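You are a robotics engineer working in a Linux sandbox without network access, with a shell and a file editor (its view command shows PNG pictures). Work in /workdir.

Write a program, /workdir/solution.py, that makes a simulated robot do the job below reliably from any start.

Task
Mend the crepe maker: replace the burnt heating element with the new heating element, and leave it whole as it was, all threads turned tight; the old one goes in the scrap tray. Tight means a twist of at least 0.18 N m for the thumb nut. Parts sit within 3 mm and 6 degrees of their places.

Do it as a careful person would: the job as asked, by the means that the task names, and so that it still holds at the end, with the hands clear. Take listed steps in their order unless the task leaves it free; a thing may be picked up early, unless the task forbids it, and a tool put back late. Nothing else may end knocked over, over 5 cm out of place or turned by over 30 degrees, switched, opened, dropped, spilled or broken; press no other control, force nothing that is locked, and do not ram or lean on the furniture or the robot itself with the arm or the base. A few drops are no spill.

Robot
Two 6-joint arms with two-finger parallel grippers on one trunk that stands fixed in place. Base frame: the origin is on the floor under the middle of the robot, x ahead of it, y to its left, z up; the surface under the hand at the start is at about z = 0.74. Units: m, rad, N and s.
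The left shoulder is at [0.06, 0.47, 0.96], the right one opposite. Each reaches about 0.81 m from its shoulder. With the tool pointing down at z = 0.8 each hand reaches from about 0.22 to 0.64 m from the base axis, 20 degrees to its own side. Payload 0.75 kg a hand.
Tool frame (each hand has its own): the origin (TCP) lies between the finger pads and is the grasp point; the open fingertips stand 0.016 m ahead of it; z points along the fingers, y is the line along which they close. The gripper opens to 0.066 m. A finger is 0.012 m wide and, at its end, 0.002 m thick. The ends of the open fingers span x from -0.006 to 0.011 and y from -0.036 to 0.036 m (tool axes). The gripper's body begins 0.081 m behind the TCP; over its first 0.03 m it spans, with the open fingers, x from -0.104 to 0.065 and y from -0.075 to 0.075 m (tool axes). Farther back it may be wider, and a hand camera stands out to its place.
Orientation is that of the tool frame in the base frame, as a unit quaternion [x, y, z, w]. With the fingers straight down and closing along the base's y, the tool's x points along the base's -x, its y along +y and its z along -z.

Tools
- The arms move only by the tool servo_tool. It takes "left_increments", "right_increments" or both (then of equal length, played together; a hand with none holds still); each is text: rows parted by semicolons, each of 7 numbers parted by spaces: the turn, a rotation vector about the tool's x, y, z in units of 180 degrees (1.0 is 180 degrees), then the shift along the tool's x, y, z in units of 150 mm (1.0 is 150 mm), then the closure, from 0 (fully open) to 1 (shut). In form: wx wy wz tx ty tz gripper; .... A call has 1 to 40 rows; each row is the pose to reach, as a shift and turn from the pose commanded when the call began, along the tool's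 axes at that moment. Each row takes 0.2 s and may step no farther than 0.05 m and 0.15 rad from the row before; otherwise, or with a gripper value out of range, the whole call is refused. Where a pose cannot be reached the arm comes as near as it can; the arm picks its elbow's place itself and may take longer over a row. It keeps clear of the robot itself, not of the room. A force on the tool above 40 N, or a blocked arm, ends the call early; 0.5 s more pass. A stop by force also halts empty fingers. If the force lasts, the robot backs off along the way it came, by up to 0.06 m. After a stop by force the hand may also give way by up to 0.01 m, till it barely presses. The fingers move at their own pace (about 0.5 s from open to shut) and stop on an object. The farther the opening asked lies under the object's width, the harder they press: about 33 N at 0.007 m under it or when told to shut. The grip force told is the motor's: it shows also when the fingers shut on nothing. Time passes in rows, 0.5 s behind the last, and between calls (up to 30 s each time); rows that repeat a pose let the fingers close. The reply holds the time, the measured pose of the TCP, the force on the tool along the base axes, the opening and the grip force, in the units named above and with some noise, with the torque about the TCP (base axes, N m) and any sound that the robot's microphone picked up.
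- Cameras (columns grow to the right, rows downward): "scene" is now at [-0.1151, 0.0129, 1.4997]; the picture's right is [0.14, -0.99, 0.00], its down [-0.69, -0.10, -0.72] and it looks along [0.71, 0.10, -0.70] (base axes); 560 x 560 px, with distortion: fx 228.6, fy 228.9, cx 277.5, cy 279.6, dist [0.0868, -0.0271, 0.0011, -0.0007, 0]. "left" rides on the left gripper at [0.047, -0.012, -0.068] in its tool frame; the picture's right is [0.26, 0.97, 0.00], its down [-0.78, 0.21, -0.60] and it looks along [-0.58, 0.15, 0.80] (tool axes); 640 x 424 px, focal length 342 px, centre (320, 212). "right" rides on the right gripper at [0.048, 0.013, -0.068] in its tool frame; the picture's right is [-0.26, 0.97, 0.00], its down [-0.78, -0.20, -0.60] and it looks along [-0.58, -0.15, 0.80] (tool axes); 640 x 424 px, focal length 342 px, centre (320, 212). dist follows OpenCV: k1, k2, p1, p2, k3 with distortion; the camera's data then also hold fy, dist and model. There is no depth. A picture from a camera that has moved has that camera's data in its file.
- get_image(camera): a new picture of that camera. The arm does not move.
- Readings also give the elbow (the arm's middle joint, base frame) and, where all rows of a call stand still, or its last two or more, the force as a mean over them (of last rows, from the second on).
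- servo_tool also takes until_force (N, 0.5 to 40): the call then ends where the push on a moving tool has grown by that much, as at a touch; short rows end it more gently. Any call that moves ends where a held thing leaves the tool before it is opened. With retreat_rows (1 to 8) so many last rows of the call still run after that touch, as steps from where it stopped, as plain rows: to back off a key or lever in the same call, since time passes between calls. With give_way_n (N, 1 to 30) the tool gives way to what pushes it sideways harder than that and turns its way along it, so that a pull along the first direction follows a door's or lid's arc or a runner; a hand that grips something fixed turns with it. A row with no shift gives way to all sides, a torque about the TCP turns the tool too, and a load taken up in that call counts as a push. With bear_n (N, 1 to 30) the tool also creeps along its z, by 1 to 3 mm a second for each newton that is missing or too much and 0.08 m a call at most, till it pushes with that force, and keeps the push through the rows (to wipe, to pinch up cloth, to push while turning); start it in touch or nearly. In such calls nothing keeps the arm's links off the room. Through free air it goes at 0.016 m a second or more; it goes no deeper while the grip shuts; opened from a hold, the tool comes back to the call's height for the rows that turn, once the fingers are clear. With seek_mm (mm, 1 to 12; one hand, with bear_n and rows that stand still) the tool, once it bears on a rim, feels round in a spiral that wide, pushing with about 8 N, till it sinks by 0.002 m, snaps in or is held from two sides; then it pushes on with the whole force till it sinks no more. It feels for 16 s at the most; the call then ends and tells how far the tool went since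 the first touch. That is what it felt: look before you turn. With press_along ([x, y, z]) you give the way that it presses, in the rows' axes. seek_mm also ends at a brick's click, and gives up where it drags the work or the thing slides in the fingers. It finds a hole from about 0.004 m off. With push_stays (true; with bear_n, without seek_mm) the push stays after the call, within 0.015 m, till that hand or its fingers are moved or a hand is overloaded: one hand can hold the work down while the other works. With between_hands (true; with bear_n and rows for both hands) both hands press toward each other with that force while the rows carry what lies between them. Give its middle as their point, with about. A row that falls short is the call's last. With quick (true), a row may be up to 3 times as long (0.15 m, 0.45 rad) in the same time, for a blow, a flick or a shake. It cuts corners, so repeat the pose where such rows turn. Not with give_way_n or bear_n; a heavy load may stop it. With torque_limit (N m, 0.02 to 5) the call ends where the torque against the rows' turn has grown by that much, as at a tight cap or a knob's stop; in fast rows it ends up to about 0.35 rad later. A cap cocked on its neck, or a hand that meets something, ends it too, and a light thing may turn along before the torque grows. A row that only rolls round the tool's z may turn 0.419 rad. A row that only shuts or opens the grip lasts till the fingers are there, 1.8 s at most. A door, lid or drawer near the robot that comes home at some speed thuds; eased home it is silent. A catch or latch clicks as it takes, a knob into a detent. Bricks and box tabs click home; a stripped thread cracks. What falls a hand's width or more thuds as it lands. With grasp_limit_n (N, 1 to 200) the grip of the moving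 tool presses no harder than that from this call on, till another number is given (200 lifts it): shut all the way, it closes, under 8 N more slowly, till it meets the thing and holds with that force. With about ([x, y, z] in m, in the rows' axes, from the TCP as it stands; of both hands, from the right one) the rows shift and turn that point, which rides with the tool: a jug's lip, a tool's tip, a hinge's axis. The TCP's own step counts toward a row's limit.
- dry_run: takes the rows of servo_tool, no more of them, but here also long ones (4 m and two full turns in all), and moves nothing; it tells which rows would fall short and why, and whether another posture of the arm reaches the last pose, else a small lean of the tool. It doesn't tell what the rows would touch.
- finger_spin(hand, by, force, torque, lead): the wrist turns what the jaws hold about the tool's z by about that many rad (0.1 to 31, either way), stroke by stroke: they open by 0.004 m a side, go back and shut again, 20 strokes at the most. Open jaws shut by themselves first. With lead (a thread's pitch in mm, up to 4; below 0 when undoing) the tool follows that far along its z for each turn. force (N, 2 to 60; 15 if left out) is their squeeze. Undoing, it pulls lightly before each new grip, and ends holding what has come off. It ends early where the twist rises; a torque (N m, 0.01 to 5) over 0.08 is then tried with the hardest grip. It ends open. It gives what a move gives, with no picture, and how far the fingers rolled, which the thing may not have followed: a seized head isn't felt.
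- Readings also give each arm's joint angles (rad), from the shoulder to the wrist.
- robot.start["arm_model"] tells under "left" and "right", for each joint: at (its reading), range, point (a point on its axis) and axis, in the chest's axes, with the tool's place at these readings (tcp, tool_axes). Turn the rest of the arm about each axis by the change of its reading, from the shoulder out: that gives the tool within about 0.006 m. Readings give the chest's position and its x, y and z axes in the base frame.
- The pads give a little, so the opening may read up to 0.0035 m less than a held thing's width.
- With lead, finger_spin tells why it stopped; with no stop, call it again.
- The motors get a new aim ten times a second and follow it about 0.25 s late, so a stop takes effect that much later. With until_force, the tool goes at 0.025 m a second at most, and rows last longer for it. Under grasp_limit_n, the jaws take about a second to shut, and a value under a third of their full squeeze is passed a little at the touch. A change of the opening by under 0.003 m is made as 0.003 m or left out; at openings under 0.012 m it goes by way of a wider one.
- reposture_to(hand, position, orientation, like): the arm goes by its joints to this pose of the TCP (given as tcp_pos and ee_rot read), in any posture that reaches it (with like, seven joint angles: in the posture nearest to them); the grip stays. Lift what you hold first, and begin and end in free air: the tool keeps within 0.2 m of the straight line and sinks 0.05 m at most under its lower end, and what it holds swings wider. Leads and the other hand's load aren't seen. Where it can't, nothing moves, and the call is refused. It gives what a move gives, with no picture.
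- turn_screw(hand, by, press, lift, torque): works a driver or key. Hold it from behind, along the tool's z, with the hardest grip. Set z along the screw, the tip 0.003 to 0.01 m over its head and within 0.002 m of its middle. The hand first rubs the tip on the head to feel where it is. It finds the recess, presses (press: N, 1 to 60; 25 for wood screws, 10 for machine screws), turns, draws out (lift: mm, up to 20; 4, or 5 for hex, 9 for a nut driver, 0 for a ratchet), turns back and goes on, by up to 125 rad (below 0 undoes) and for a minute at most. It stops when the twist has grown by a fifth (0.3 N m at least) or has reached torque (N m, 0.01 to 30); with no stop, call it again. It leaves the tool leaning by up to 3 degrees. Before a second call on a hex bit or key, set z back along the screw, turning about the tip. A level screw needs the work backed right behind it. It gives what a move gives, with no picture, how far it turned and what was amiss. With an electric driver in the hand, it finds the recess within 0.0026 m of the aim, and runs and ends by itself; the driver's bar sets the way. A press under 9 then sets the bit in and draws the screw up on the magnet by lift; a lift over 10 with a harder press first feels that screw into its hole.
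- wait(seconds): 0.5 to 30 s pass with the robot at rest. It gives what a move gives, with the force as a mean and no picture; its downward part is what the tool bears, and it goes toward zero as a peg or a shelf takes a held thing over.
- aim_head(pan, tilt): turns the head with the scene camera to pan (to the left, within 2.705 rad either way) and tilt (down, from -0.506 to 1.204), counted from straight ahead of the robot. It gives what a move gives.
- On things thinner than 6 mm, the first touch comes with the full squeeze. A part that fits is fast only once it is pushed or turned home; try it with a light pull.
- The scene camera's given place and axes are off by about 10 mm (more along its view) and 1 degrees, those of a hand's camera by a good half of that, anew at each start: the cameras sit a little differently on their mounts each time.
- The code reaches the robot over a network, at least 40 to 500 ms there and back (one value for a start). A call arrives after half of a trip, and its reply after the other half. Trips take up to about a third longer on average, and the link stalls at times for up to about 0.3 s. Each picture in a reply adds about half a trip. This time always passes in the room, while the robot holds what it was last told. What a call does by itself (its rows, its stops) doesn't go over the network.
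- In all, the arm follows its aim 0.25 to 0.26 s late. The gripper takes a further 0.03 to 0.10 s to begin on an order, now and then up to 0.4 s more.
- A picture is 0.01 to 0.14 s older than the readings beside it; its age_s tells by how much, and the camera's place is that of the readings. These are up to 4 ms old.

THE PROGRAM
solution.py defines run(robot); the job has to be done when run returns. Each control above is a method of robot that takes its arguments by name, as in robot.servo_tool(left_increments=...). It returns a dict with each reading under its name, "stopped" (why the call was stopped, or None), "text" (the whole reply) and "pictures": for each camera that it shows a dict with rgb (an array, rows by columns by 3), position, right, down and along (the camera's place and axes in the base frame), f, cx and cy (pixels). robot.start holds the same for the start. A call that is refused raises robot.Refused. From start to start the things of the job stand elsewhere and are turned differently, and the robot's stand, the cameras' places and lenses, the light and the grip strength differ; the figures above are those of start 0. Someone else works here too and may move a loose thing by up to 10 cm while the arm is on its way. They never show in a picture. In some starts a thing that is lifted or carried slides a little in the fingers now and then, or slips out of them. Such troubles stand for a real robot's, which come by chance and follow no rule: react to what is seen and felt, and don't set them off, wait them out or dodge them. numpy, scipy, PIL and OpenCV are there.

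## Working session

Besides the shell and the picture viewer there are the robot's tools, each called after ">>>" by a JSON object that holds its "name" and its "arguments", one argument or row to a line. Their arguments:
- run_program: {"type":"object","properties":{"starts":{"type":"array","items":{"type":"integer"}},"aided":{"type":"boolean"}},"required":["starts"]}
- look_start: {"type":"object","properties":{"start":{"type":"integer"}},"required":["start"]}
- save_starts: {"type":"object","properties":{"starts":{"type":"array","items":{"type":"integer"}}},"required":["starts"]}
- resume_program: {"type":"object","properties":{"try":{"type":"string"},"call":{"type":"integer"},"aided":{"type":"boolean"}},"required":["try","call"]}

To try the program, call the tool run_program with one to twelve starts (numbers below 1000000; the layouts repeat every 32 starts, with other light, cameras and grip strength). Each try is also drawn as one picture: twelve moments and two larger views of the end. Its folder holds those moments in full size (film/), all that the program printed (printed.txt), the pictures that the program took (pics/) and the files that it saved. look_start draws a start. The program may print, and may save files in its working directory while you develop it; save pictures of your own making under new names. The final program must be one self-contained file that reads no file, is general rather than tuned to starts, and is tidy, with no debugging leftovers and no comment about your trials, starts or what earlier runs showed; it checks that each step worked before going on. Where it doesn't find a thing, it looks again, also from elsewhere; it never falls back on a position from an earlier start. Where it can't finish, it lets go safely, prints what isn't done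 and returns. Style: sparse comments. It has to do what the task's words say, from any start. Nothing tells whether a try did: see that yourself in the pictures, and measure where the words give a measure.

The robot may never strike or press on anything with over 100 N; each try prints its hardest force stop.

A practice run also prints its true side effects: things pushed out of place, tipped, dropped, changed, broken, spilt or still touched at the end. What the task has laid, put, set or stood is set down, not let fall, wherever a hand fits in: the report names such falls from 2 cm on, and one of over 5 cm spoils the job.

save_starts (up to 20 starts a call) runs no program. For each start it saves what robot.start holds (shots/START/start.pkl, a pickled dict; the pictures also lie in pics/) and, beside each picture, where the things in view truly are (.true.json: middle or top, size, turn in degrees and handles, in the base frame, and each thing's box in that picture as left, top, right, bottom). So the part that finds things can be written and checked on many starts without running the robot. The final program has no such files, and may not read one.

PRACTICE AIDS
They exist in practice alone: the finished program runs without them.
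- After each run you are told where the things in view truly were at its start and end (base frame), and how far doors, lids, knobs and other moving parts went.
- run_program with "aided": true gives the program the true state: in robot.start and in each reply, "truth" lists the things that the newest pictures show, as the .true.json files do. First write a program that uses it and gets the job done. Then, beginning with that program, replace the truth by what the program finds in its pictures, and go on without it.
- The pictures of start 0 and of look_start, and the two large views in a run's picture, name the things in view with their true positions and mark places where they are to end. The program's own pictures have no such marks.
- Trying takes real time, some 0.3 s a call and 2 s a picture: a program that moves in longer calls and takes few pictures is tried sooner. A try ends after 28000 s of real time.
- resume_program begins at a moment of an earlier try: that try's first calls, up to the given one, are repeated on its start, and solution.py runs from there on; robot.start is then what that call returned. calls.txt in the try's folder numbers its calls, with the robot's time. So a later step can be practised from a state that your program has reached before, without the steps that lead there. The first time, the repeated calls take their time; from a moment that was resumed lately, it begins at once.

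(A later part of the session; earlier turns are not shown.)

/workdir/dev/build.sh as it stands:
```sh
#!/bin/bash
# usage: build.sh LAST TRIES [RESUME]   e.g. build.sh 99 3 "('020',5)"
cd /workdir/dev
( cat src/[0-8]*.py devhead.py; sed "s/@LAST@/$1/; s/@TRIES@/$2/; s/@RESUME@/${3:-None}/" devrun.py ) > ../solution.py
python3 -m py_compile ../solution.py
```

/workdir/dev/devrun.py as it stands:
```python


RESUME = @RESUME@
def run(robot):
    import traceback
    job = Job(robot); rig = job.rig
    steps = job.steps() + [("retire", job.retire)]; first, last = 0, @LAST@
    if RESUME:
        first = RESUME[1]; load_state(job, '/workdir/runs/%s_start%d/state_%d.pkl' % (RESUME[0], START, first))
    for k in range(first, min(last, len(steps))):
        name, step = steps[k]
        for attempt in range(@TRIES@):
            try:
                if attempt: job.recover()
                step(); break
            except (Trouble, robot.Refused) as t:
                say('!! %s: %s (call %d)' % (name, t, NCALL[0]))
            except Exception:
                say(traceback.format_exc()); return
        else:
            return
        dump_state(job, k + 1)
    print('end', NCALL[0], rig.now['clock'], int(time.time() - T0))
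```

```bash
cd /workdir/dev; cat src/70_job.py
```

```text
# ---------------------------------------------------------------- the job

EAR = 0.13
PLUG_MOUTH, BAR_MOUTHS, PLATE_MOUTH = 11 * MM, (23.5 * MM, 11.5 * MM), 19.5 * MM
OVER_STUDS = 0.07


def ears(M):
    return apply(M, [(-EAR, 0, 0), (EAR, 0, 0)])


def towed(M, g, goal):
    """The poses that the maker takes while its ear on the side g is drawn straight to goal."""
    ear, tail, way = apply(M, (g * EAR, 0, 0)), apply(M, (-g * 0.2, 0, 0)), []
    for p in np.linspace(ear, goal, int(norm(goal - ear) / 0.012) + 2)[1:]:
        ahead = unit(p - tail)
        tail = p - (0.2 + EAR) * ahead
        way.append(flat(*(p - EAR * ahead), np.arctan2(g * ahead[1], g * ahead[0])))
    return way


class Job(Nuts):
    def prepare(self):
        for arm in self.arms:
            arm.grip = 0.0
        self.rig.move({arm: arm.route(down((0.36, 0.42 * arm.side, 0.97))) for arm in self.arms}, free=True)
        for arm in self.arms:
            for x, y in ((0.3, 0.3), (0.34, 0.55), (0.25, 0.45)):
                if arm.find_mount():
                    break
                arm.swing(down((x, y * arm.side, 0.97), 0.6 * arm.side))
        self.find_maker()
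        self.home = self.rig.anchor
        self.survey(self.new, self.tray)

    # sliding the maker

    def tow_plan(self, goal, futile):
        """Which hand is to take which ear, how, and where to draw it, to bring the maker nearer to goal."""
        M = self.rig.anchor
        room = self.room_beside(self.footprints()[1:])
        least = min(room[cells(apply(P, MAKER_FOOT))].min() for P in (M, goal))
        misses = dict(zip((-1, 1), ears(goal) - ears(M)))
        for share, g in ((s, g) for s in (1, 0.7, 0.4) for g in sorted(misses, key=lambda g: -norm(misses[g]))):
            end = apply(M, (g * EAR, 0, 0)) + share * misses[g]
            way = towed(M, g, end)
            foot = np.array([apply(P, MAKER_FOOT) for P in way])
            if (norm(share * misses[g]) < 0.014 or room[cells(foot)].min() < min(least - 0.004, 0.008)
                    or not self.table.over(foot, 0.05).all()):
                continue
            for pitch, arm in ((p, arm) for p in np.arange(0, 0.65, 0.1) for arm in self.arms):
                grip = tips((g * EAR, 0, 0.106), np.pi * (arm.side < 0), pitch) @ up(0.007)
                if (arm, g) not in futile and all(arm.reaches(P @ grip, raised(P @ grip), spare=0.7) for P in (M, way[-1])):
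                    return arm, g, grip, end
        return None

    def tow(self, arm, g, grip, end):
        self.alone(arm)
        arm.grip = closure(0.056)
        arm.swing(self.rig.anchor @ grip @ up(-0.045), CLEAR)
        self.see(arm, need=True)
        M = self.rig.anchor
        arm.approach(M @ grip)
        arm.fingers(0)
        if not arm.holds(0.0355):
            raise Trouble('the fingers missed the ear of the plate')
        way = [up(0.002) @ P @ grip for P in towed(M, g, end)]
        if self.rig.play({arm: arm.path(way)}) and norm(np.array(arm.read('force'))) < 33:
            short = (way[-1] - arm.pose)[:3, 3] * (1, 1, 0)
            self.rig.play({arm: [tf(short * t) @ arm.aim for t in (0.4, 0.8, 1.1)]})
        say('tow', arm.name, g, '%.0f' % (tilt_of(grip) / DEG), np.round((way[-1] - arm.pose)[:3, 3] * 1e3), arm.read('force'), arm.opening)
        self.rig.ease(arm)
        arm.fingers(0.056)
        self.rig.set_anchor(towed(M, g, np.r_[apply(arm.pose, PAD)[:2], TABLE])[-1])
        arm.line(arm.pose @ up(-0.045))
        if not (self.face(arm, apply(self.rig.anchor, (0.06 * g, 0, 0.1)), 0.27) and self.see(arm, moved=True).maker_seen):
            self.find_maker()

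    def slide(self, goal, good_enough):
        futile = []
        for _ in range(7):
            log('slide', mmdeg(self.rig.anchor), mmdeg(goal))
            if good_enough():
                return True
            plan, before = self.tow_plan(goal, futile), ears(self.rig.anchor)
            if plan is None:
                return False
            self.tow(*plan)
            if norm(ears(self.rig.anchor) - before).max() < 0.008:
                futile.append(plan[:2])
        return good_enough()

    def draw_near(self):
        """Slides the maker to where the left hand reaches all of it from above and both hands reach its handles."""
        if not self.workable(self.rig.anchor, 0.8):
            bench = self.bench()
            if bench is None:
                raise Trouble('there is no room to work on the maker')
            self.slide(bench, lambda: norm(ears(bench) - ears(self.rig.anchor)).max() < 0.06 and self.workable(self.rig.anchor, 0.8))
            self.survey()
        self.plan_parks()
        for distance, turn in ((0.3, 0.0), (0.2, 0.5)):
            if self.face(self.right, apply(self.rig.anchor, (0.1, 0, 0.1)), distance, turn):
                self.see(self.right)

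    def make_room(self, part):
        """Slides the maker away from a part that lies too close to it to be taken."""
        M = self.rig.anchor
        x, y, z = apply(inv(M), part.centre)
        way = -np.sign(x) * X if abs(x) - 0.03 > abs(y) else -np.sign(y) * Y
        goal = M @ tf(0.045 * way)
        if self.plate.fitted and z < 0.08 and max(abs(x), abs(y)) < 0.26:
            self.slide(goal, lambda: norm(ears(goal) - ears(self.rig.anchor)).max() < 0.02)

    def slide_back(self):
        near = lambda limit: norm(ears(self.home) - ears(self.rig.anchor)).max() < limit
        if not self.slide(self.home, lambda: near(0.03)) and not near(0.05):
            raise Trouble('the maker is not back where it stood')

    # the plate

    @property
    def holes(self):
        return {arm: np.array([-arm.side * EAR, 0, 0.031]) for arm in self.arms}

    def handle_grips(self, other_end):
        """For each hand, how it can hold the plate both where it is and at the other end, or None."""
        plate = self.plate
        if plate.astray:
            self.search(plate)
        if plate.fitted:
            plate.pose = self.seat(plate)
        plate.pose = plate.pose @ rz(np.pi * (plate.pose[1, 0] > 0))
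        options = {arm: [self.handle_grip(arm, plate.pose, other_end, spare=s) for s in (1.0, 0.6, 0.2)] for arm in self.arms}
        return {arm: next((G for G in options[arm] if G is not None), None) for arm in self.arms[::-1]}

    def drag_plate(self):
        """Slides the plate over the table to its park, with whichever hand reaches it."""
        plate = self.plate
        for arm, grip in self.handle_grips(plate.park).items():
            if grip is not None:
                self.take(arm, plate, grip)
                over = up(max(0.0, plate.pose[2, 3] - TABLE) + MM) @ plate.park
                arm.line(arm.placing(over), step=0.01)
                return self.let_go(arm)
        raise Trouble('the plate is out of reach')

    def take_plate(self, other_end):
        """Takes the plate by both handles, each hand after its own look."""
        plate, seen = self.plate, {}
        if any(grip is None for grip in self.handle_grips(other_end).values()) and not plate.fitted:
            self.drag_plate()
        for arm, grip in self.handle_grips(other_end).items():
            if grip is None:
                raise Trouble('a handle of the plate is out of reach')
            arm.grip = 0.0
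            arm.swing(plate.pose @ grip @ up(-0.07), CLEAR)
            for back in (0.025, 0.0):
                pic = self.see(arm, need=plate.fitted)
                if plate.fitted:
                    plate.pose = self.seat(plate)
                elif not self.spot(arm, pic, plate, reach=40):
                    self.lose(plate, 'where it was')
                arm.line(plate.pose @ grip @ up(-back), step=0.012)
            arm.settle(plate.pose @ grip)
            seen[arm] = plate.pose
        self.rig.play({arm: [0.0] for arm in self.arms})
        if not all(arm.holds(plate.width) for arm in self.arms):
            raise Trouble('the fingers missed a handle of the plate')
        for arm in self.arms:
            self.attach(arm, plate, seen[arm])

    def carry_plate(self, place, hover):
        """Lifts the plate over the studs, carries it and brings it down to hover over a place."""
        P, top = self.borne(self.holes), self.seat(self.plate)[2, 3] + OVER_STUDS
        if P[2, 3] < top - 0.01:
            self.bring(self.holes, up(0.022) @ P)
        for Q, step in ((flat(*P[:2, 3], top, yaw_of(P)), 0.018), (flat(*place[:2, 3], top, yaw_of(place)), 0.022),
                        (up(hover) @ place, 0.018)):
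            self.bring(self.holes, Q, step=step)
            for arm in self.arms:
                self.see(arm)
            log('plate', mmdeg(self.borne(self.holes)), [arm.read('force') for arm in self.arms])

    def leave_plate(self, place):
        self.bring(self.holes, up(-0.002) @ place, free=False)
        self.plate.pose = self.borne(self.holes)
        log('plate down', mmdeg(inv(place) @ self.plate.pose), [arm.read('force') for arm in self.arms])
        self.rig.ease(*self.arms)
        for arm in self.arms:
            arm.load = None
        self.rig.play({arm: [OPEN] for arm in self.arms})
        self.rig.move({arm: arm.path([arm.pose @ up(-0.04)]) for arm in self.arms}, free=True)

    def park_plate(self):
        plate = self.plate
        self.carry_plate(plate.park, 0.014)
        self.leave_plate(plate.park)
        plate.astray = not self.spot(self.left, self.left.look(), plate)

    def plate_off(self):
        if self.plate.fitted and not self.workable(self.rig.anchor, 0.4):
            self.draw_near()
        self.take_plate(self.plate.park)
        self.park_plate()

    def plate_on(self):
        plate = self.plate
        self.take_plate(self.seat(plate))
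        self.carry_plate(self.seat(plate), PLATE_MOUTH + 0.022)
        self.slip_on(self.holes, PLATE_MOUTH, deep=True)
        self.leave_plate(self.seat(plate))
        plate.fitted, plate.astray = True, False
        for arm in self.arms:
            self.check_seated(arm, plate)

    # the inside

    def remove(self, part):
        """Takes a part out of the maker and lays it aside."""
        arm = self.left
        self.look_up(part)
        if part.fitted:
            self.plan_parks()
            if part.shape is NUT:
                self.unscrew(part)
            else:
                part.pose = self.seat(part)
                self.take(arm, part, part.grips[0])
                if part is self.old:
                    self.unplug()
                arm.line(up(0.03) @ arm.pose, step=0.008, free=False)
                self.lift(arm, 0.02)
            self.lay(arm, [part.park])
        self.stow(part)

    def unplug(self):
        arm, P = self.left, self.left.pose
        for force in (12, 20, 28, 36, 44, 52):
            self.rig.move({arm: [blend(arm.aim, arm.pressing(P, force * Z), t) for t in (0.5, 1)]})
            say('pull', force, arm.read('force'), np.round((arm.pose - P)[:3, 3] * 1e3, 1))
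            if (arm.pose - P)[2, 3] > 0.005:
                return
        raise Trouble('the burnt element does not come out')

    def plug_in(self):
        arm, new = self.left, self.new
        self.offer(new, self.seat(new), PLUG_MOUTH + 0.01)
        self.slip_on({arm: new.spot}, PLUG_MOUTH, oriented=True)
        P = arm.placing(self.seat(new))
        for force in (8, 16, 24, 30, 35):
            self.rig.play({arm: [blend(arm.aim, arm.pressing(P, -force * Z), t) for t in (0.33, 0.66, 1)]})
            self.see(arm)
            say('push', force, arm.read('force'), np.round(self.offset(arm, new.spot) * 1e3, 1), extra(self.rig.now))
            if force > 20 and self.offset(arm, new.spot)[2] < MM:
                return self.leave_seated(arm)
        raise Trouble('the new element does not go home')

    def bar_on(self):
        arm, bar = self.left, self.bar
        self.offer(bar, self.seat(bar), BAR_MOUTHS[0])
        for mouth in BAR_MOUTHS:
            self.slip_on({arm: ORIGIN}, mouth, oriented=True)
        self.bring({arm: ORIGIN}, up(-MM) @ self.seat(bar), free=False)
        self.leave_seated(arm)

    def screw_on(self, nut):
        self.look_up(nut)
        if not nut.fitted:
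            self.perch(nut)
        self.tighten(nut)

    def tray_places(self):
        """Poses of an element that lies flat in the tray, those nearest to its middle first."""
        shifts = sorted(((x, y, 0.004) for x in (0, -0.012, 0.012) for y in (0, -0.012, 0.012)), key=lambda s: norm(np.array(s)))
        return [self.tray.pose @ tf(shift) @ rz(yaw) @ tf((0, 0.006, 0)) for shift in shifts for yaw in np.arange(24) * np.pi / 12]

    def scrap(self):
        for _ in range(5):
            self.search(self.tray)
            self.ready(self.old)
            inside = apply(inv(self.tray.pose) @ self.old.pose, np.vstack([hoops(76), patch(20, -88, -62)]))
            say('in tray', np.abs(inside).max(0))
            if np.all(np.abs(inside) < (0.109, 0.109, 0.016)):
                return
            self.transfer(self.old, self.tray_places())
        raise Trouble('the burnt element does not lie inside the tray')

    def steps(self):
        left, right, inner = self.nuts
        return [('find the maker and the parts', self.prepare),
                ('draw the maker within reach', self.draw_near),
                ('lay the new element ready', lambda: self.stow(self.new)),
                ('take the left thumb nut off', lambda: self.remove(left)),
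                ('take the right thumb nut off', lambda: self.remove(right)),
                ('lift the plate off', self.plate_off),
                ('take the inner thumb nut off', lambda: self.remove(inner)),
                ('take the clamp bar off', lambda: self.remove(self.bar)),
                ('pull the burnt element out', lambda: self.remove(self.old)),
                ('plug the new element in', self.plug_in),
                ('put the clamp bar back', self.bar_on),
                ('screw the inner thumb nut tight', lambda: self.screw_on(inner)),
                ('put the plate back', self.plate_on),
                ('screw the left thumb nut tight', lambda: self.screw_on(left)),
                ('screw the right thumb nut tight', lambda: self.screw_on(right)),
                ('lay the burnt element in the scrap tray', self.scrap),
                ('slide the maker back', self.slide_back)]

    # mishaps

    def set_down(self, arms):
        """Puts what the hands hold down at its park or, failing that, where it is."""
        part = arms[0].load
        try:
            if len(arms) == 2:
                return self.park_plate()
            if part is not self.plate:
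                if arms[0].pose[2, 3] < CLEAR - 0.03:
                    self.lift(arms[0])
                P = arms[0].load_pose
                free = self.free_places(part.foot, P[:2, 3], np.arange(6) * np.pi / 3, self.footprints() + [apply(P, part.foot)], 0.015)
                return self.lay(arms[0], [part.park] * int(norm((P - part.park)[:2, 3]) > 0.04) + list(free)[:300:3])
        except Trouble as trouble:
            print(trouble)
        if any(arm.load for arm in arms):
            self.let_go(*(arm for arm in arms if arm.load))

    def clear_hands(self):
        """Stops pressing, sets down what is held, and lifts the hands clear."""
        self.rig.ease(*self.arms)
        for arm in self.arms:
            if not arm.load and arm.grip == 1 and arm.opening > 0.004:
                arm.fingers(arm.opening + 0.014)
            if not arm.load and arm.pose[2, 3] < CLEAR - 0.01:
                back = arm.pose @ up(-0.03 * arm.reaches(arm.pose @ up(-0.03)))
                self.rig.play({arm: arm.path([back, arm.above(back, CLEAR)])})
        holders = [arm for arm in self.arms if arm.load]
        if holders:
            self.set_down(holders)

    def recover(self):
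        self.clear_hands()
        part, self.hemmed_in = self.hemmed_in, None
        if part:
            self.make_room(part)
        if self.maker_missed:
            self.find_maker()
            if self.plate.fitted and self.old.fitted:
                self.draw_near()

    def retire(self):
        self.clear_hands()
        self.rest(*self.arms)
```

```bash
cd /workdir/dev; nproc; export OMP_NUM_THREADS=1; time (for s in 10 11 14 18 19 22; do echo $s; done | xargs -P2 -I{} python3 sim.py {} 2>&1 | tail -20); ./build.sh 99 6; grep -n "truth" ../solution.py
```

```text
2
end 449 748.6999999999995 8
11 left out: [] 749 s [449] [162] 0 drops cpu 8
end 456 779.5999999999992 9
10 left out: [] 780 s [456] [164] 0 drops cpu 9
end 420 706.8999999999999 7
18 left out: [] 707 s [420] [157] 0 drops cpu 7
end 431 720.6000000000003 8
14 left out: [] 721 s [431] [159] 0 drops cpu 8
end 434 729.5999999999999 7
22 left out: [] 730 s [434] [158] 0 drops cpu 7
end 434 725.5999999999996 7
19 left out: [] 726 s [434] [162] 0 drops cpu 8
2273:    pickle.dump(dict(pic={**r['pictures'][camera], 'rgb': cv2.imencode('.jpg', r['pictures'][camera]['rgb'], [1, 95])[1]}, anchor=self.anchor, cam=camera, last={k: v for k, v in self.now.items() if k != 'pictures'}, truth=r.get('truth'), call=NCALL[0],
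2275:    self.truth = r.get('truth')
2292:    return [t['centre'] + [t['yaw'], t['tilt']] for t in getattr(rig, 'truth', None) or [] if any(n in t['name'] for n in names) and 'centre' in t]
2293:def truth(rig, name, t=None):
2294:    return [flat(*x['centre'][:2], x['foot_top_z'][0], x['yaw'] * DEG) for x in (t or rig.truth) if x['name'] == name]
real	0m25.775s
user	0m48.998s
sys	0m0.751s
```

>>> {"name": "run_program", "arguments": {
  "starts": [74,75,78,82,83,85,86,89,91,95,97,101],
  "aided": false
}}

```text
start 74: the program ran to its end; ended at 1582 s after 714 calls; force stops 1, the hardest at 40 N; side effects: none; picture: runs/017_start74/film.png
truly, at the start (base frame, m): crepe maker housing middle [0.48, 0.059, 0.801], turned -94.0 degrees; heating element middle [0.343, -0.233, 0.752], turned -27.0 degrees; crepe plate middle [0.48, 0.059, 0.834], turned -94.0 degrees; thumb nut middle [0.489, 0.189, 0.858], turned -94.0 degrees; thumb nut middle [0.47, -0.07, 0.858], turned -94.0 degrees; maker scrap top [0.6, -0.32, 0.744], turned -90.0 degrees; scrap tray middle [0.6, -0.32, 0.751], turned -90.0 degrees
truly, at the end (base frame, m): crepe maker housing middle [0.48, 0.07, 0.801], turned -94.0 degrees; crepe plate middle [0.481, 0.071, 0.834], turned -94.0 degrees; thumb nut middle [0.489, 0.2, 0.858], turned 94.0 degrees; thumb nut middle [0.471, -0.06, 0.858], turned 148.0 degrees; burnt heating element middle [0.604, -0.322, 0.756], turned -135.0 degrees; maker scrap top [0.6, -0.32, 0.744], turned -90.0 degrees
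!! slide the maker back: the maker is not where it was expected (call 648)
!! slide the maker back: the maker is not where it was expected (call 661)
!! slide the maker back: the maker is not where it was expected (call 674)
!! slide the maker back: the maker is not where it was expected (call 687)
end 714 1581.5 5439

start 75: the program ran to its end; ended at 1445 s after 662 calls; force stops 0; side effects: none; picture: runs/017_start75/film.png
truly, at the start (base frame, m): crepe maker housing middle [0.561, 0.291, 0.801], turned -102.0 degrees; heating element middle [0.42, -0.027, 0.752], turned -69.0 degrees; crepe plate middle [0.561, 0.291, 0.834], turned -102.0 degrees; thumb nut middle [0.587, 0.419, 0.858], turned -102.0 degrees; thumb nut middle [0.535, 0.164, 0.858], turned -102.0 degrees; maker scrap top [0.65, -0.22, 0.744], turned -90.0 degrees; scrap tray middle [0.65, -0.22, 0.751], turned -90.0 degrees
truly, at the end (base frame, m): crepe maker housing middle [0.548, 0.261, 0.801], turned -109.0 degrees; crepe plate middle [0.547, 0.26, 0.834], turned -109.0 degrees; thumb nut middle [0.591, 0.384, 0.858], turned 79.0 degrees; thumb nut middle [0.504, 0.139, 0.858], turned -152.0 degrees; burnt heating element middle [0.649, -0.22, 0.756], turned -88.0 degrees; maker scrap top [0.65, -0.22, 0.744], turned -90.0 degrees; strawberry crepe roll middle [0.415, -1.015, 0.75], turned 0.0 degrees
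!! plug the new element in: the new element is not where it was (call 226)
!! put the clamp bar back: the clamp bar is not down in its seat (call 293)
!! put the clamp bar back: the clamp bar is not down in its seat (call 333)
end 662 1444.5 4901

start 78: the program ran to its end; ended at 1071 s after 554 calls; force stops 0; side effects: none; picture: runs/017_start78/film.png
truly, at the start (base frame, m): crepe maker housing middle [0.469, 0.214, 0.801], turned -83.0 degrees; heating element middle [0.368, -0.388, 0.752], turned -85.0 degrees; crepe plate middle [0.469, 0.214, 0.834], turned -83.0 degrees; thumb nut middle [0.455, 0.343, 0.858], turned -83.0 degrees; thumb nut middle [0.484, 0.085, 0.858], turned -83.0 degrees; maker scrap top [0.6, -0.27, 0.744], turned -90.0 degrees
truly, at the end (base frame, m): crepe maker housing middle [0.457, 0.214, 0.801], turned -86.0 degrees; crepe plate middle [0.458, 0.214, 0.834], turned -87.0 degrees; thumb nut middle [0.449, 0.344, 0.858], turned 86.0 degrees; thumb nut middle [0.465, 0.084, 0.858], turned -87.0 degrees; burnt heating element middle [0.605, -0.268, 0.756], turned -180.0 degrees; maker scrap top [0.6, -0.27, 0.744], turned -90.0 degrees
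end 554 1071.3 3759

start 82: the program ran to its end; ended at 1108 s after 555 calls; force stops 0; side effects: none; picture: runs/017_start82/film.png
truly, at the start (base frame, m): crepe maker housing middle [0.478, 0.224, 0.801], turned -57.0 degrees; heating element middle [0.46, -0.382, 0.752], turned 84.0 degrees; crepe plate middle [0.478, 0.224, 0.834], turned -57.0 degrees; thumb nut middle [0.407, 0.333, 0.858], turned -57.0 degrees; thumb nut middle [0.549, 0.115, 0.858], turned -57.0 degrees; maker scrap top [0.479, -0.107, 0.744], turned -3.0 degrees; scrap tray middle [0.479, -0.107, 0.751], turned -3.0 degrees
truly, at the end (base frame, m): crepe maker housing middle [0.475, 0.219, 0.801], turned -56.0 degrees; crepe plate middle [0.474, 0.218, 0.834], turned -56.0 degrees; thumb nut middle [0.401, 0.326, 0.858], turned 139.0 degrees; thumb nut middle [0.548, 0.111, 0.858], turned -128.0 degrees; burnt heating element middle [0.493, -0.102, 0.756], turned -78.0 degrees; maker scrap top [0.479, -0.107, 0.744], turned -3.0 degrees
end 555 1107.8 3899

start 83: the program ran to its end; ended at 1148 s after 572 calls; force stops 1, the hardest at 40 N; side effects: none; picture: runs/017_start83/film.png
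truly, at the start (base frame, m): crepe maker housing middle [0.466, 0.191, 0.801], turned -62.0 degrees; heating element middle [0.366, -0.191, 0.752], turned 68.0 degrees; crepe plate middle [0.466, 0.191, 0.834], turned -62.0 degrees; thumb nut middle [0.405, 0.306, 0.858], turned -62.0 degrees; thumb nut middle [0.526, 0.076, 0.858], turned -62.0 degrees; maker scrap top [0.6, -0.22, 0.744], turned -90.0 degrees
truly, at the end (base frame, m): crepe maker housing middle [0.462, 0.2, 0.801], turned -64.0 degrees; crepe plate middle [0.462, 0.198, 0.834], turned -64.0 degrees; thumb nut middle [0.404, 0.316, 0.858], turned -171.0 degrees; thumb nut middle [0.519, 0.083, 0.858], turned -136.0 degrees; burnt heating element middle [0.601, -0.219, 0.756], turned -120.0 degrees; maker scrap top [0.601, -0.22, 0.744], turned -90.0 degrees; strawberry crepe roll middle [0.365, -1.015, 0.75], turned 0.0 degrees
end 572 1148.2 3889

start 85: the program ran to its end; ended at 1330 s after 684 calls; force stops 0; side effects: none; picture: runs/017_start85/film.png
truly, at the start (base frame, m): crepe maker housing middle [0.54, 0.158, 0.801], turned -67.0 degrees; heating element middle [0.443, -0.2, 0.752], turned 78.0 degrees; crepe plate middle [0.54, 0.158, 0.834], turned -67.0 degrees; thumb nut middle [0.489, 0.277, 0.858], turned -67.0 degrees; thumb nut middle [0.591, 0.038, 0.858], turned -67.0 degrees; maker scrap top [0.7, -0.27, 0.744], turned -90.0 degrees
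truly, at the end (base frame, m): crepe maker housing middle [0.535, 0.15, 0.801], turned -70.0 degrees; crepe plate middle [0.535, 0.15, 0.834], turned -70.0 degrees; thumb nut middle [0.49, 0.272, 0.858], turned 125.0 degrees; thumb nut middle [0.58, 0.028, 0.858], turned -128.0 degrees; burnt heating element middle [0.699, -0.273, 0.756], turned -119.0 degrees; maker scrap top [0.699, -0.27, 0.744], turned -90.0 degrees
!! lay the burnt element in the scrap tray: the burnt element does not lie inside the tray (call 607)
end 684 1330.3 4606

start 86: the program ran to its end; ended at 61 s after 24 calls; force stops 0; side effects: none; picture: runs/017_start86/film.png
truly, at the start (base frame, m): crepe maker housing middle [0.473, 0.13, 0.801], turned -87.0 degrees; heating element middle [0.332, -0.141, 0.752], turned 169.0 degrees; crepe plate middle [0.473, 0.13, 0.834], turned -87.0 degrees; thumb nut middle [0.467, 0.26, 0.858], turned -87.0 degrees; thumb nut middle [0.48, 0.001, 0.858], turned -87.0 degrees; maker scrap top [0.55, -0.22, 0.744], turned -90.0 degrees; leaflet middle [0.717, 0.142, 0.873], turned -89.0 degrees; scrap tray middle [0.55, -0.22, 0.751], turned -90.0 degrees
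truly, at the end (base frame, m): crepe maker housing middle [0.473, 0.13, 0.801], turned -87.0 degrees; heating element middle [0.332, -0.141, 0.752], turned 169.0 degrees; crepe plate middle [0.473, 0.13, 0.834], turned -87.0 degrees; thumb nut middle [0.467, 0.26, 0.858], turned -87.0 degrees; thumb nut middle [0.48, 0.001, 0.858], turned -87.0 degrees; maker scrap top [0.55, -0.22, 0.744], turned -90.0 degrees; leaflet middle [0.717, 0.142, 0.873], turned -89.0 degrees; strawberry crepe roll middle [0.315, -1.015, 0.75], turned 0.0 degrees
!! draw the maker within reach: there is no room to work on the maker (call 19)
!! draw the maker within reach: there is no room to work on the maker (call 20)
!! draw the maker within reach: there is no room to work on the maker (call 21)
!! draw the maker within reach: there is no room to work on the maker (call 22)
!! draw the maker within reach: there is no room to work on the maker (call 23)
!! draw the maker within reach: there is no room to work on the maker (call 24)

start 89: the program ran to its end; ended at 829 s after 483 calls; force stops 2, the hardest at 47 N; side effects: maker case is still touched; maker element is still touched; picture: runs/017_start89/film.png
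truly, at the start (base frame, m): crepe maker housing middle [0.453, 0.203, 0.801], turned -119.0 degrees; heating element middle [0.362, -0.319, 0.752], turned 52.0 degrees; crepe plate middle [0.453, 0.203, 0.834], turned -119.0 degrees; thumb nut middle [0.515, 0.317, 0.858], turned -119.0 degrees; thumb nut middle [0.391, 0.089, 0.858], turned -119.0 degrees; maker scrap top [0.6, -0.27, 0.744], turned -90.0 degrees; scrap tray middle [0.6, -0.27, 0.751], turned -90.0 degrees
truly, at the end (base frame, m): crepe maker housing middle [0.452, 0.204, 0.801], turned -119.0 degrees; heating element middle [0.447, 0.207, 0.819], turned -119.0 degrees; clamp bar middle [0.495, 0.574, 0.745], turned -1.0 degrees; crepe plate middle [0.368, -0.236, 0.761], turned -92.0 degrees; thumb nut middle [0.543, 0.455, 0.749], turned 101.0 degrees; thumb nut middle [0.391, 0.451, 0.749], turned 155.0 degrees; burnt heating element middle [0.367, 0.468, 0.752], turned -91.0 degrees; maker scrap top [0.6, -0.27, 0.744], turned -90.0 degrees; leaflet middle [0.761, 0.097, 0.873], turned -90.0 degrees
!! plug the new element in: the new element does not go home (call 262)
!! plug the new element in: the new element does not go home (call 305)
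!! plug the new element in: the new element does not go home (call 346)
!! plug the new element in: the new element does not go home (call 383)
!! plug the new element in: the new element does not go home (call 441)
!! plug the new element in: the new element does not go home (call 483)

start 91: the program ran to its end; ended at 634 s after 274 calls; force stops 0; side effects: maker burnt was dropped, not set down; picture: runs/017_start91/film.png
truly, at the start (base frame, m): crepe maker housing middle [0.455, 0.15, 0.801], turned -74.0 degrees; heating element middle [0.358, -0.363, 0.752], turned -123.0 degrees; crepe plate middle [0.455, 0.15, 0.834], turned -74.0 degrees; thumb nut middle [0.419, 0.275, 0.858], turned -74.0 degrees; thumb nut middle [0.491, 0.025, 0.858], turned -74.0 degrees; maker scrap top [0.6, -0.27, 0.744], turned -90.0 degrees; scrap tray middle [0.6, -0.27, 0.751], turned -90.0 degrees
truly, at the end (base frame, m): crepe maker housing middle [0.376, 0.227, 0.801], turned -98.0 degrees; heating element middle [0.415, 0.488, 0.752], turned 91.0 degrees; clamp bar middle [0.277, 0.489, 0.745], turned -91.0 degrees; crepe plate middle [0.358, -0.211, 0.761], turned -91.0 degrees; thumb nut middle [0.515, 0.566, 0.749], turned -155.0 degrees; thumb nut middle [0.397, 0.495, 0.749], turned 158.0 degrees; thumb nut middle [0.35, 0.594, 0.749], turned -170.0 degrees; burnt heating element middle [0.431, 0.494, 0.754], turned -167.0 degrees; maker scrap top [0.6, -0.27, 0.744], turned -90.0 degrees; kitchen roll middle [0.807, 0.62, 0.855], turned -90.0 degrees; leaflet middle [0.749, 0.116, 0.873], turned -85.0 degrees
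!! pull the burnt element out: the burnt element has slipped out of the fingers (call 229)
!! pull the burnt element out: the burnt element is not where it was (call 240)
!! pull the burnt element out: the burnt element is not where it was (call 248)
!! pull the burnt element out: the burnt element is not where it was (call 256)
!! pull the burnt element out: the burnt element is not where it was (call 264)
!! pull the burnt element out: the burnt element is not where it was (call 274)

start 95: the program ran to its end; ended at 762 s after 448 calls; force stops 1, the hardest at 40 N; side effects: maker case is still touched; maker element is still touched; picture: runs/017_start95/film.png
truly, at the start (base frame, m): crepe maker housing middle [0.555, 0.282, 0.801], turned -120.0 degrees; heating element middle [0.429, -0.101, 0.752], turned -173.0 degrees; crepe plate middle [0.555, 0.282, 0.834], turned -120.0 degrees; thumb nut middle [0.621, 0.394, 0.858], turned -120.0 degrees; thumb nut middle [0.49, 0.169, 0.858], turned -120.0 degrees; maker scrap top [0.7, -0.17, 0.744], turned -90.0 degrees
truly, at the end (base frame, m): crepe maker housing middle [0.469, 0.236, 0.801], turned -94.0 degrees; heating element middle [0.463, 0.237, 0.818], turned -95.0 degrees; clamp bar middle [0.378, 0.501, 0.745], turned -90.0 degrees; crepe plate middle [0.468, -0.202, 0.761], turned -75.0 degrees; thumb nut middle [0.487, 0.679, 0.749], turned 174.0 degrees; thumb nut middle [0.484, 0.504, 0.749], turned 136.0 degrees; thumb nut middle [0.441, 0.605, 0.749], turned -159.0 degrees; burnt heating element middle [0.612, 0.605, 0.752], turned -90.0 degrees; maker scrap top [0.7, -0.17, 0.744], turned -90.0 degrees; strawberry crepe roll middle [0.465, -0.965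, 0.75], turned 0.0 degrees
!! lift the plate off: the fingers have come down on something (call 128)
!! plug the new element in: the new element does not go home (call 243)
!! plug the new element in: the new element does not go home (call 280)
!! plug the new element in: the new element does not go home (call 322)
!! plug the new element in: the new element does not go home (call 361)
!! plug the new element in: the new element does not go home (call 404)
!! plug the new element in: the new element does not go home (call 448)

start 97: the program ran to its end; ended at 578 s after 220 calls; force stops 0; side effects: none; picture: runs/017_start97/film.png
truly, at the start (base frame, m): crepe maker housing middle [0.485, 0.096, 0.801], turned -74.0 degrees; heating element middle [0.423, -0.226, 0.752], turned -4.0 degrees; crepe plate middle [0.485, 0.096, 0.834], turned -74.0 degrees; thumb nut middle [0.449, 0.221, 0.858], turned -74.0 degrees; thumb nut middle [0.521, -0.029, 0.858], turned -74.0 degrees; maker scrap top [0.65, -0.32, 0.744], turned -90.0 degrees; scrap tray middle [0.65, -0.32, 0.751], turned -90.0 degrees
truly, at the end (base frame, m): crepe maker housing middle [0.394, 0.212, 0.801], turned -94.0 degrees; heating element middle [0.456, 0.469, 0.752], turned 90.0 degrees; crepe plate middle [0.394, 0.213, 0.834], turned -95.0 degrees; thumb nut middle [0.435, 0.471, 0.749], turned 149.0 degrees; thumb nut middle [0.554, 0.544, 0.749], turned 162.0 degrees; leaflet middle [0.788, 0.093, 0.873], turned -94.0 degrees
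!! lift the plate off: the fingers have come down on something (call 141)
!! lift the plate off: the maker is not where it was expected (call 148)
!! lift the plate off: the maker is not where it was expected (call 167)
!! lift the plate off: the maker is not where it was expected (call 184)
!! lift the plate off: the maker is not where it was expected (call 203)
!! lift the plate off: the maker is not where it was expected (call 220)

start 101: the program ran to its end; ended at 1282 s after 582 calls; force stops 0; side effects: none; picture: runs/017_start101/film.png
truly, at the start (base frame, m): crepe maker housing middle [0.464, 0.188, 0.801], turned -131.0 degrees; heating element middle [0.339, -0.25, 0.752], turned 156.0 degrees; crepe plate middle [0.464, 0.188, 0.834], turned -131.0 degrees; thumb nut middle [0.549, 0.286, 0.858], turned -131.0 degrees; thumb nut middle [0.378, 0.09, 0.858], turned -131.0 degrees; maker scrap top [0.6, -0.17, 0.744], turned -90.0 degrees
truly, at the end (base frame, m): crepe maker housing middle [0.462, 0.189, 0.801], turned -131.0 degrees; crepe plate middle [0.462, 0.19, 0.834], turned -131.0 degrees; thumb nut middle [0.547, 0.287, 0.858], turned 17.0 degrees; thumb nut middle [0.377, 0.091, 0.858], turned 117.0 degrees; burnt heating element middle [0.604, -0.164, 0.756], turned -134.0 degrees; maker scrap top [0.6, -0.17, 0.744], turned -90.0 degrees; strawberry crepe roll middle [0.365, -0.965, 0.75], turned 0.0 degrees
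!! lay the burnt element in the scrap tray: the burnt element has slipped out of the fingers (call 538)
end 582 1281.8 4288
```

```bash
cd /workdir/dev; cp -r src src_v5; cat lg.sh; cat vm.py; ./lg.sh 017_start89 225 265 260
```

```text
#!/bin/bash
# lg.sh RUN FROM TO : log between call numbers
awk -v a=$2 -v b=$3 '/^#[0-9]/{n=substr($1,2)+0} n>=a && n<=b' /workdir/runs/$1/log.txt | sed 's/servo_ //; s/  */ /g; s/ rt[0-9]*$//; s/\[ /[/g; s/ \]/]/g; s/\. / /g; s/\.\]/]/g' | cut -c1-${4:-190}
import sys,pickle,cv2,numpy as np
sys.path.insert(0,'/workdir/dev'); from mont import mont
run=sys.argv[1]; n=int(sys.argv[2]); sc=float(sys.argv[3]); ims=[]
for k in sys.argv[4:]:
    if '/' in k: run,k=k.split('/')
    d=pickle.load(open(f'/workdir/runs/{run}/v{int(k):03d}.pkl','rb')); im=d['pic']['rgb']
    if im.ndim<3: im=cv2.imdecode(im,1)
    im=(255*(im[...,::-1]/255.)**0.7).astype(np.uint8)
    im=cv2.resize(im,None,fx=sc,fy=sc,interpolation=cv2.INTER_AREA if sc<1 else cv2.INTER_CUBIC)
    cv2.putText(im,run[4:]+' '+k,(3,14),0,0.5,(0,255,255),1); ims.append(im)
cv2.imwrite('/workdir/pics/a.png',mont(ims,n))
#225 pic 77 left
load 0.92 367 18 [-0 0.5 -0.1 0.2 -0.2 0] tilt 1.9
maker 0.96 322 12 [0.1 0.2 -0 0 -0 -0] [0.9 0.4 -1.3 0.5 -0.7 0.2]
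#226 496.1 left=17 L[296.3 466.4 783.6] F[1.6, -1.4, 1.9] T[0.05, 0.14, 0.0] op 25.8/33
#227 pic 78 left
load 0.88 356 18 [-0.1 -0 0.1 -0 0.2 -0] tilt 1.2
maker 1.00 32 12 [0 0 0 0 0 0] [0 -2.5 -3.6 0.5 -0 0]
#228 497.9 left=3 L[293.5 470.3 767] F[-1.0, 0.3, 1.3] T[-0.03, 0.18, -0.01] op 25.8/33
#229 499.0 left=1 L[295.8 470.7 766.7] F[1.5, -0.7, 1.7] T[-0.02, 0.1, 0.01] op 43.8/0
#230 500.5 left=4 L[295.7 471.8 802.9] F[-1.4, -0.2, -5.3] T[-0.01, -0.08, 0.01] op 43.8/0
#231 pic 79 left
spot burnt element 0.93 493 [1.7 -1.9 -1 -0.1 -0.2 -0.4]
STATE 9 call 231 rt 1573
#232 509.2 left=37 L[624.6 468.6 803.4] F[2.3, -1.6, 2.7] T[0.03, 0.1, -0.03] op 39.8/0
#233 pic 80 left
maker 0.00 0 12 [0 0 0 0 0 0] [-0 -0 0 0 0 0]
spot new element 0.95 609 [0.4 0.4 -0.4 0.2 0.2 -0.1]
#234 511.6 left=5 L[625.4 472.2 764.6] F[1.0, -0.5, 1.6] T[-0.07, 0.06, 0.12] op 39.8/0
#235 512.7 left=1 L[625.9 472.2 763.8] F[9.5, -0.3, 5.1] T[0.14, 0.43, 0.09] op 25.8/33
#236 513.9 left=3 L[621.7 472.7 782.6] F[-0.8, -0.1, -5.7] T[-0.01, -0.14, 0.07] op 25.8/33
#237 pic 81 left
load 0.94 367 18 [-0.3 -1 -0.1 0.4 0.2 -0] tilt 1.8
maker 0.00 0 12 [0 0 0 0 0 0] [0 -0 -0 0 0 0]
#238 521.2 left=30 L[383.1 244.6 876.4] F[1.5, -0.9, 0.9] T[0.02, 0.15, -0.01] op 25.4/33
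#239 pic 82 left
load 0.82 294 18 [-0.1 0.4 -2.9 1.5 0.8 0.2] tilt 3.2
maker 0.95 357 12 [-0.1 -0 -0 0 -0 -0] [0.6 0.3 -1 0.6 -0.6 0.2]
#240 523.4 left=4 L[384 246.1 855.4] F[-6.8, 3.3, -1.0] T[0.09, 0.1, 0.02] op 25.4/33
#241 pic 83 left
load 0.89 365 18 [0.6 -0.8 -2.6 -2 0.6 -0.6] tilt 1.8
maker 0.91 261 12 [-0.2 -0.1 -0 0 -0 -0.1] [1 0.4 -1 0.9 -0.7 0.2]
aim [array([1.8, 1.3, -7.8])] [array([0 , 14.6, 0 , 9.6, -18 , -0])]
#242 525.1 left=2 L[385.4 244.7 849.2] F[-7.1, 3.5, -1.0] T[0.09, 0.11, -0.05] op 25.4/33
#243 pic 84 left
load 0.93 381 18 [0 0 -0 -0 -0 0] tilt 2.2
maker 0.90 251 12 [0.1 -0.1 -0 0 -0 -0.1] [1.5 0.1 -1.6 0.6 -0.9 0.2]
aim [array([1.4, -0.6, -1.8])] [array([0 , 0 , 0 , 8.1, -0 , -6.5])]
#244 526.7 left=1 L[387 242.8 849.4] F[-3.0, 0.2, -0.5] T[0.08, 0.06, 0.0] op 25.4/33
#245 pic 85 left
load 0.91 372 18 [-0 -0 0 -0 0.1 -0] tilt 1.4
maker 0.94 262 12 [-0.1 0.1 -0 0 -0 0] [0.1 0.9 0.2 1.2 -0.4 0.5]
aim [array([-0 , -2.9, -2])] [array([0 , 0 , 0 , 0 , 9.9, -0])]
#246 528.2 left=1 L[384.7 242.4 849.7] F[-2.2, 0.9, -0.8] T[0.02, -0.04, 0.03] op 25.4/33
#247 pic 86 left
load 0.90 369 18 [-0.1 -0 0 -0 0.1 0] tilt 2.0
maker 0.94 265 12 [0 -0.4 -0 0 -0 0] [0.3 0.4 -0.1 0.9 -0.4 0.4]
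aim [array([-1.5, -1.2, -2.1])] [array([0 , 0 , 0 , -7.3, 2.7, 6.3])]
#248 529.8 left=1 L[384.4 243.4 849.7] F[-3.0, 2.4, 0.6] T[-0.05, -0.01, -0.04] op 25.4/33
#249 pic 87 left
load 0.91 373 18 [0.1 0 -0.1 0 -0.2 -0] tilt 2.2
maker 0.95 260 12 [0.1 -0.1 -0 0 -0 -0] [0.9 0.2 -0.7 0.6 -0.6 0.2]
aim [array([-0.5, -0.5, -2.1])] [array([0 , 0 , 0 , -2.4, -0 , 0])]
#250 531.4 left=1 L[384.4 244 849.7] F[-3.4, 0.8, -0.6] T[-0.03, 0.0, -0.02] op 25.4/34
#251 532.5 left=2 L[384.6 245 845] F[-2.4, 0.0, 0.8] T[0.05, 0.1, -0.05] op 25.4/33
#252 pic 88 left
load 0.90 373 18 [0 0 -0 -0 -0.1 -0] tilt 2.9
maker 0.88 205 12 [-0.1 -0.2 -0 0 -0 -0.1] [1 0.2 -0.8 0.7 -0.5 0]
sunk [array([-0.8, 0.1, 8.9])] [[-2.4, 0.0, 0.8]]
#253 534.5 left=3 L[383.9 245.6 837.1] F[1.9, -2.6, 14.1] T[0.41, 0.3, -0.07] op 25.4/33
#254 pic 89 left
load 0.91 376 18 [0.1 0.1 0.8 0.3 0.2 -0.1] tilt 0.2
maker 0.89 200 12 [-0 -0.1 -0 0 -0 -0.1] [1.2 0.2 -1.1 0.5 -0.5 0]
** push 8 [1.9, -2.6, 14.1] [-0.8 0.2 1.4] taken
#255 536.4 left=3 L[384 245.7 837.2] F[2.6, -2.2, 22.3] T[0.44, 0.33, -0.03] op 25.4/33
#256 pic 90 left
load 0.90 373 18 [0 -0.1 -0.2 -0.2 0 -0] tilt 0.3
maker 0.90 202 12 [-0 -0.1 -0 0 -0 -0.1] [0.9 0.3 -0.8 0.5 -0.4 0.1]
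** push 16 [2.6, -2.2, 22.3] [-0.9 0.3 1.6] taken
#257 538.3 left=3 L[384.1 246 837.3] F[1.6, -2.4, 32.7] T[0.67, 0.22, 0.1] op 25.4/33
#258 pic 91 left
load 0.92 376 18 [0 -0.1 -0.2 -0.2 -0 -0] tilt 0.3
maker 0.91 203 12 [-0.1 -0.1 -0 0 -0 -0] [0.7 0.3 -0.6 0.6 -0.4 0.2]
** push 24 [1.6, -2.4, 32.7] [-0.9 0.3 1.7] taken
#259 540.6 left=3 L[383.8 246 838.1] F[-2.1, 1.5, 2.2] T[0.03, 0.08, 0.0] op 25.4/33 stopped in row 3 (left hand): the force on the tool passed its limit at 40 N (the readings are from after the stop); the commanded pose is now the measured one stops so far: 1
#260 pic 92 left
load 0.91 375 18 [0 0 0.1 0.1 -0 -0] tilt 0.3
maker 0.91 204 12 [0.1 -0.3 -0 0 -0 -0] [0.6 0.3 -0.2 0.5 -0.4 0.1]
** push 30 [-2.1, 1.5, 2.2] [-1 0.2 2.2] taken
#261 542.8 left=3 L[383.8 246.3 838] F[-2.4, 1.4, 2.6] T[0.05, 0.08, -0.04] op 25.4/34 stopped in row 3 (left hand): the force on the tool passed its limit at 47 N (the readings are from after the stop); the commanded pose is now the measured one stops so far:
#262 pic 93 left
load 0.89 367 18 [0 -0 -0 -0 -0 0] tilt 0.4
maker 0.90 203 12 [-0 -0.2 -0 0 -0 -0] [0.6 0.2 -0.4 0.4 -0.4 0.1]
** push 35 [-2.4, 1.4, 2.6] [-1.1 0.3 2.3] taken
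** !! plug the new element in: the new element does not go home (call 262)
#263 544.5 left=2 right=2 L[383.7 246.5 838.1] F[-2.0, 1.6, 1.8] T[-0.05, 0.1, -0.02] op 25.4/33 R[199.1 -700.3 991.5] F[-0.6, 1.2, 0.7] T[-0.02, 0.05, 0.04] op 65.8/0 stops so far: 2, the hardest at 47 N
#264 546.2 left=5 L[380.7 248.3 861.7] F[-0.1, 1.2, -6.6] T[0.0, -0.02, -0.06] op 25.4/33 stops so far: 2, the hardest at 47 N
#265 pic 94 left
load 0.89 369 18 [-0.1 0.1 0.2 0.2 0.1 0] tilt 1.1
maker 0.93 278 12 [-0.4 -0.1 -0 0 -0 0.2] [-0.1 0.1 -0.3 0.2 -0.3 0.5]
```

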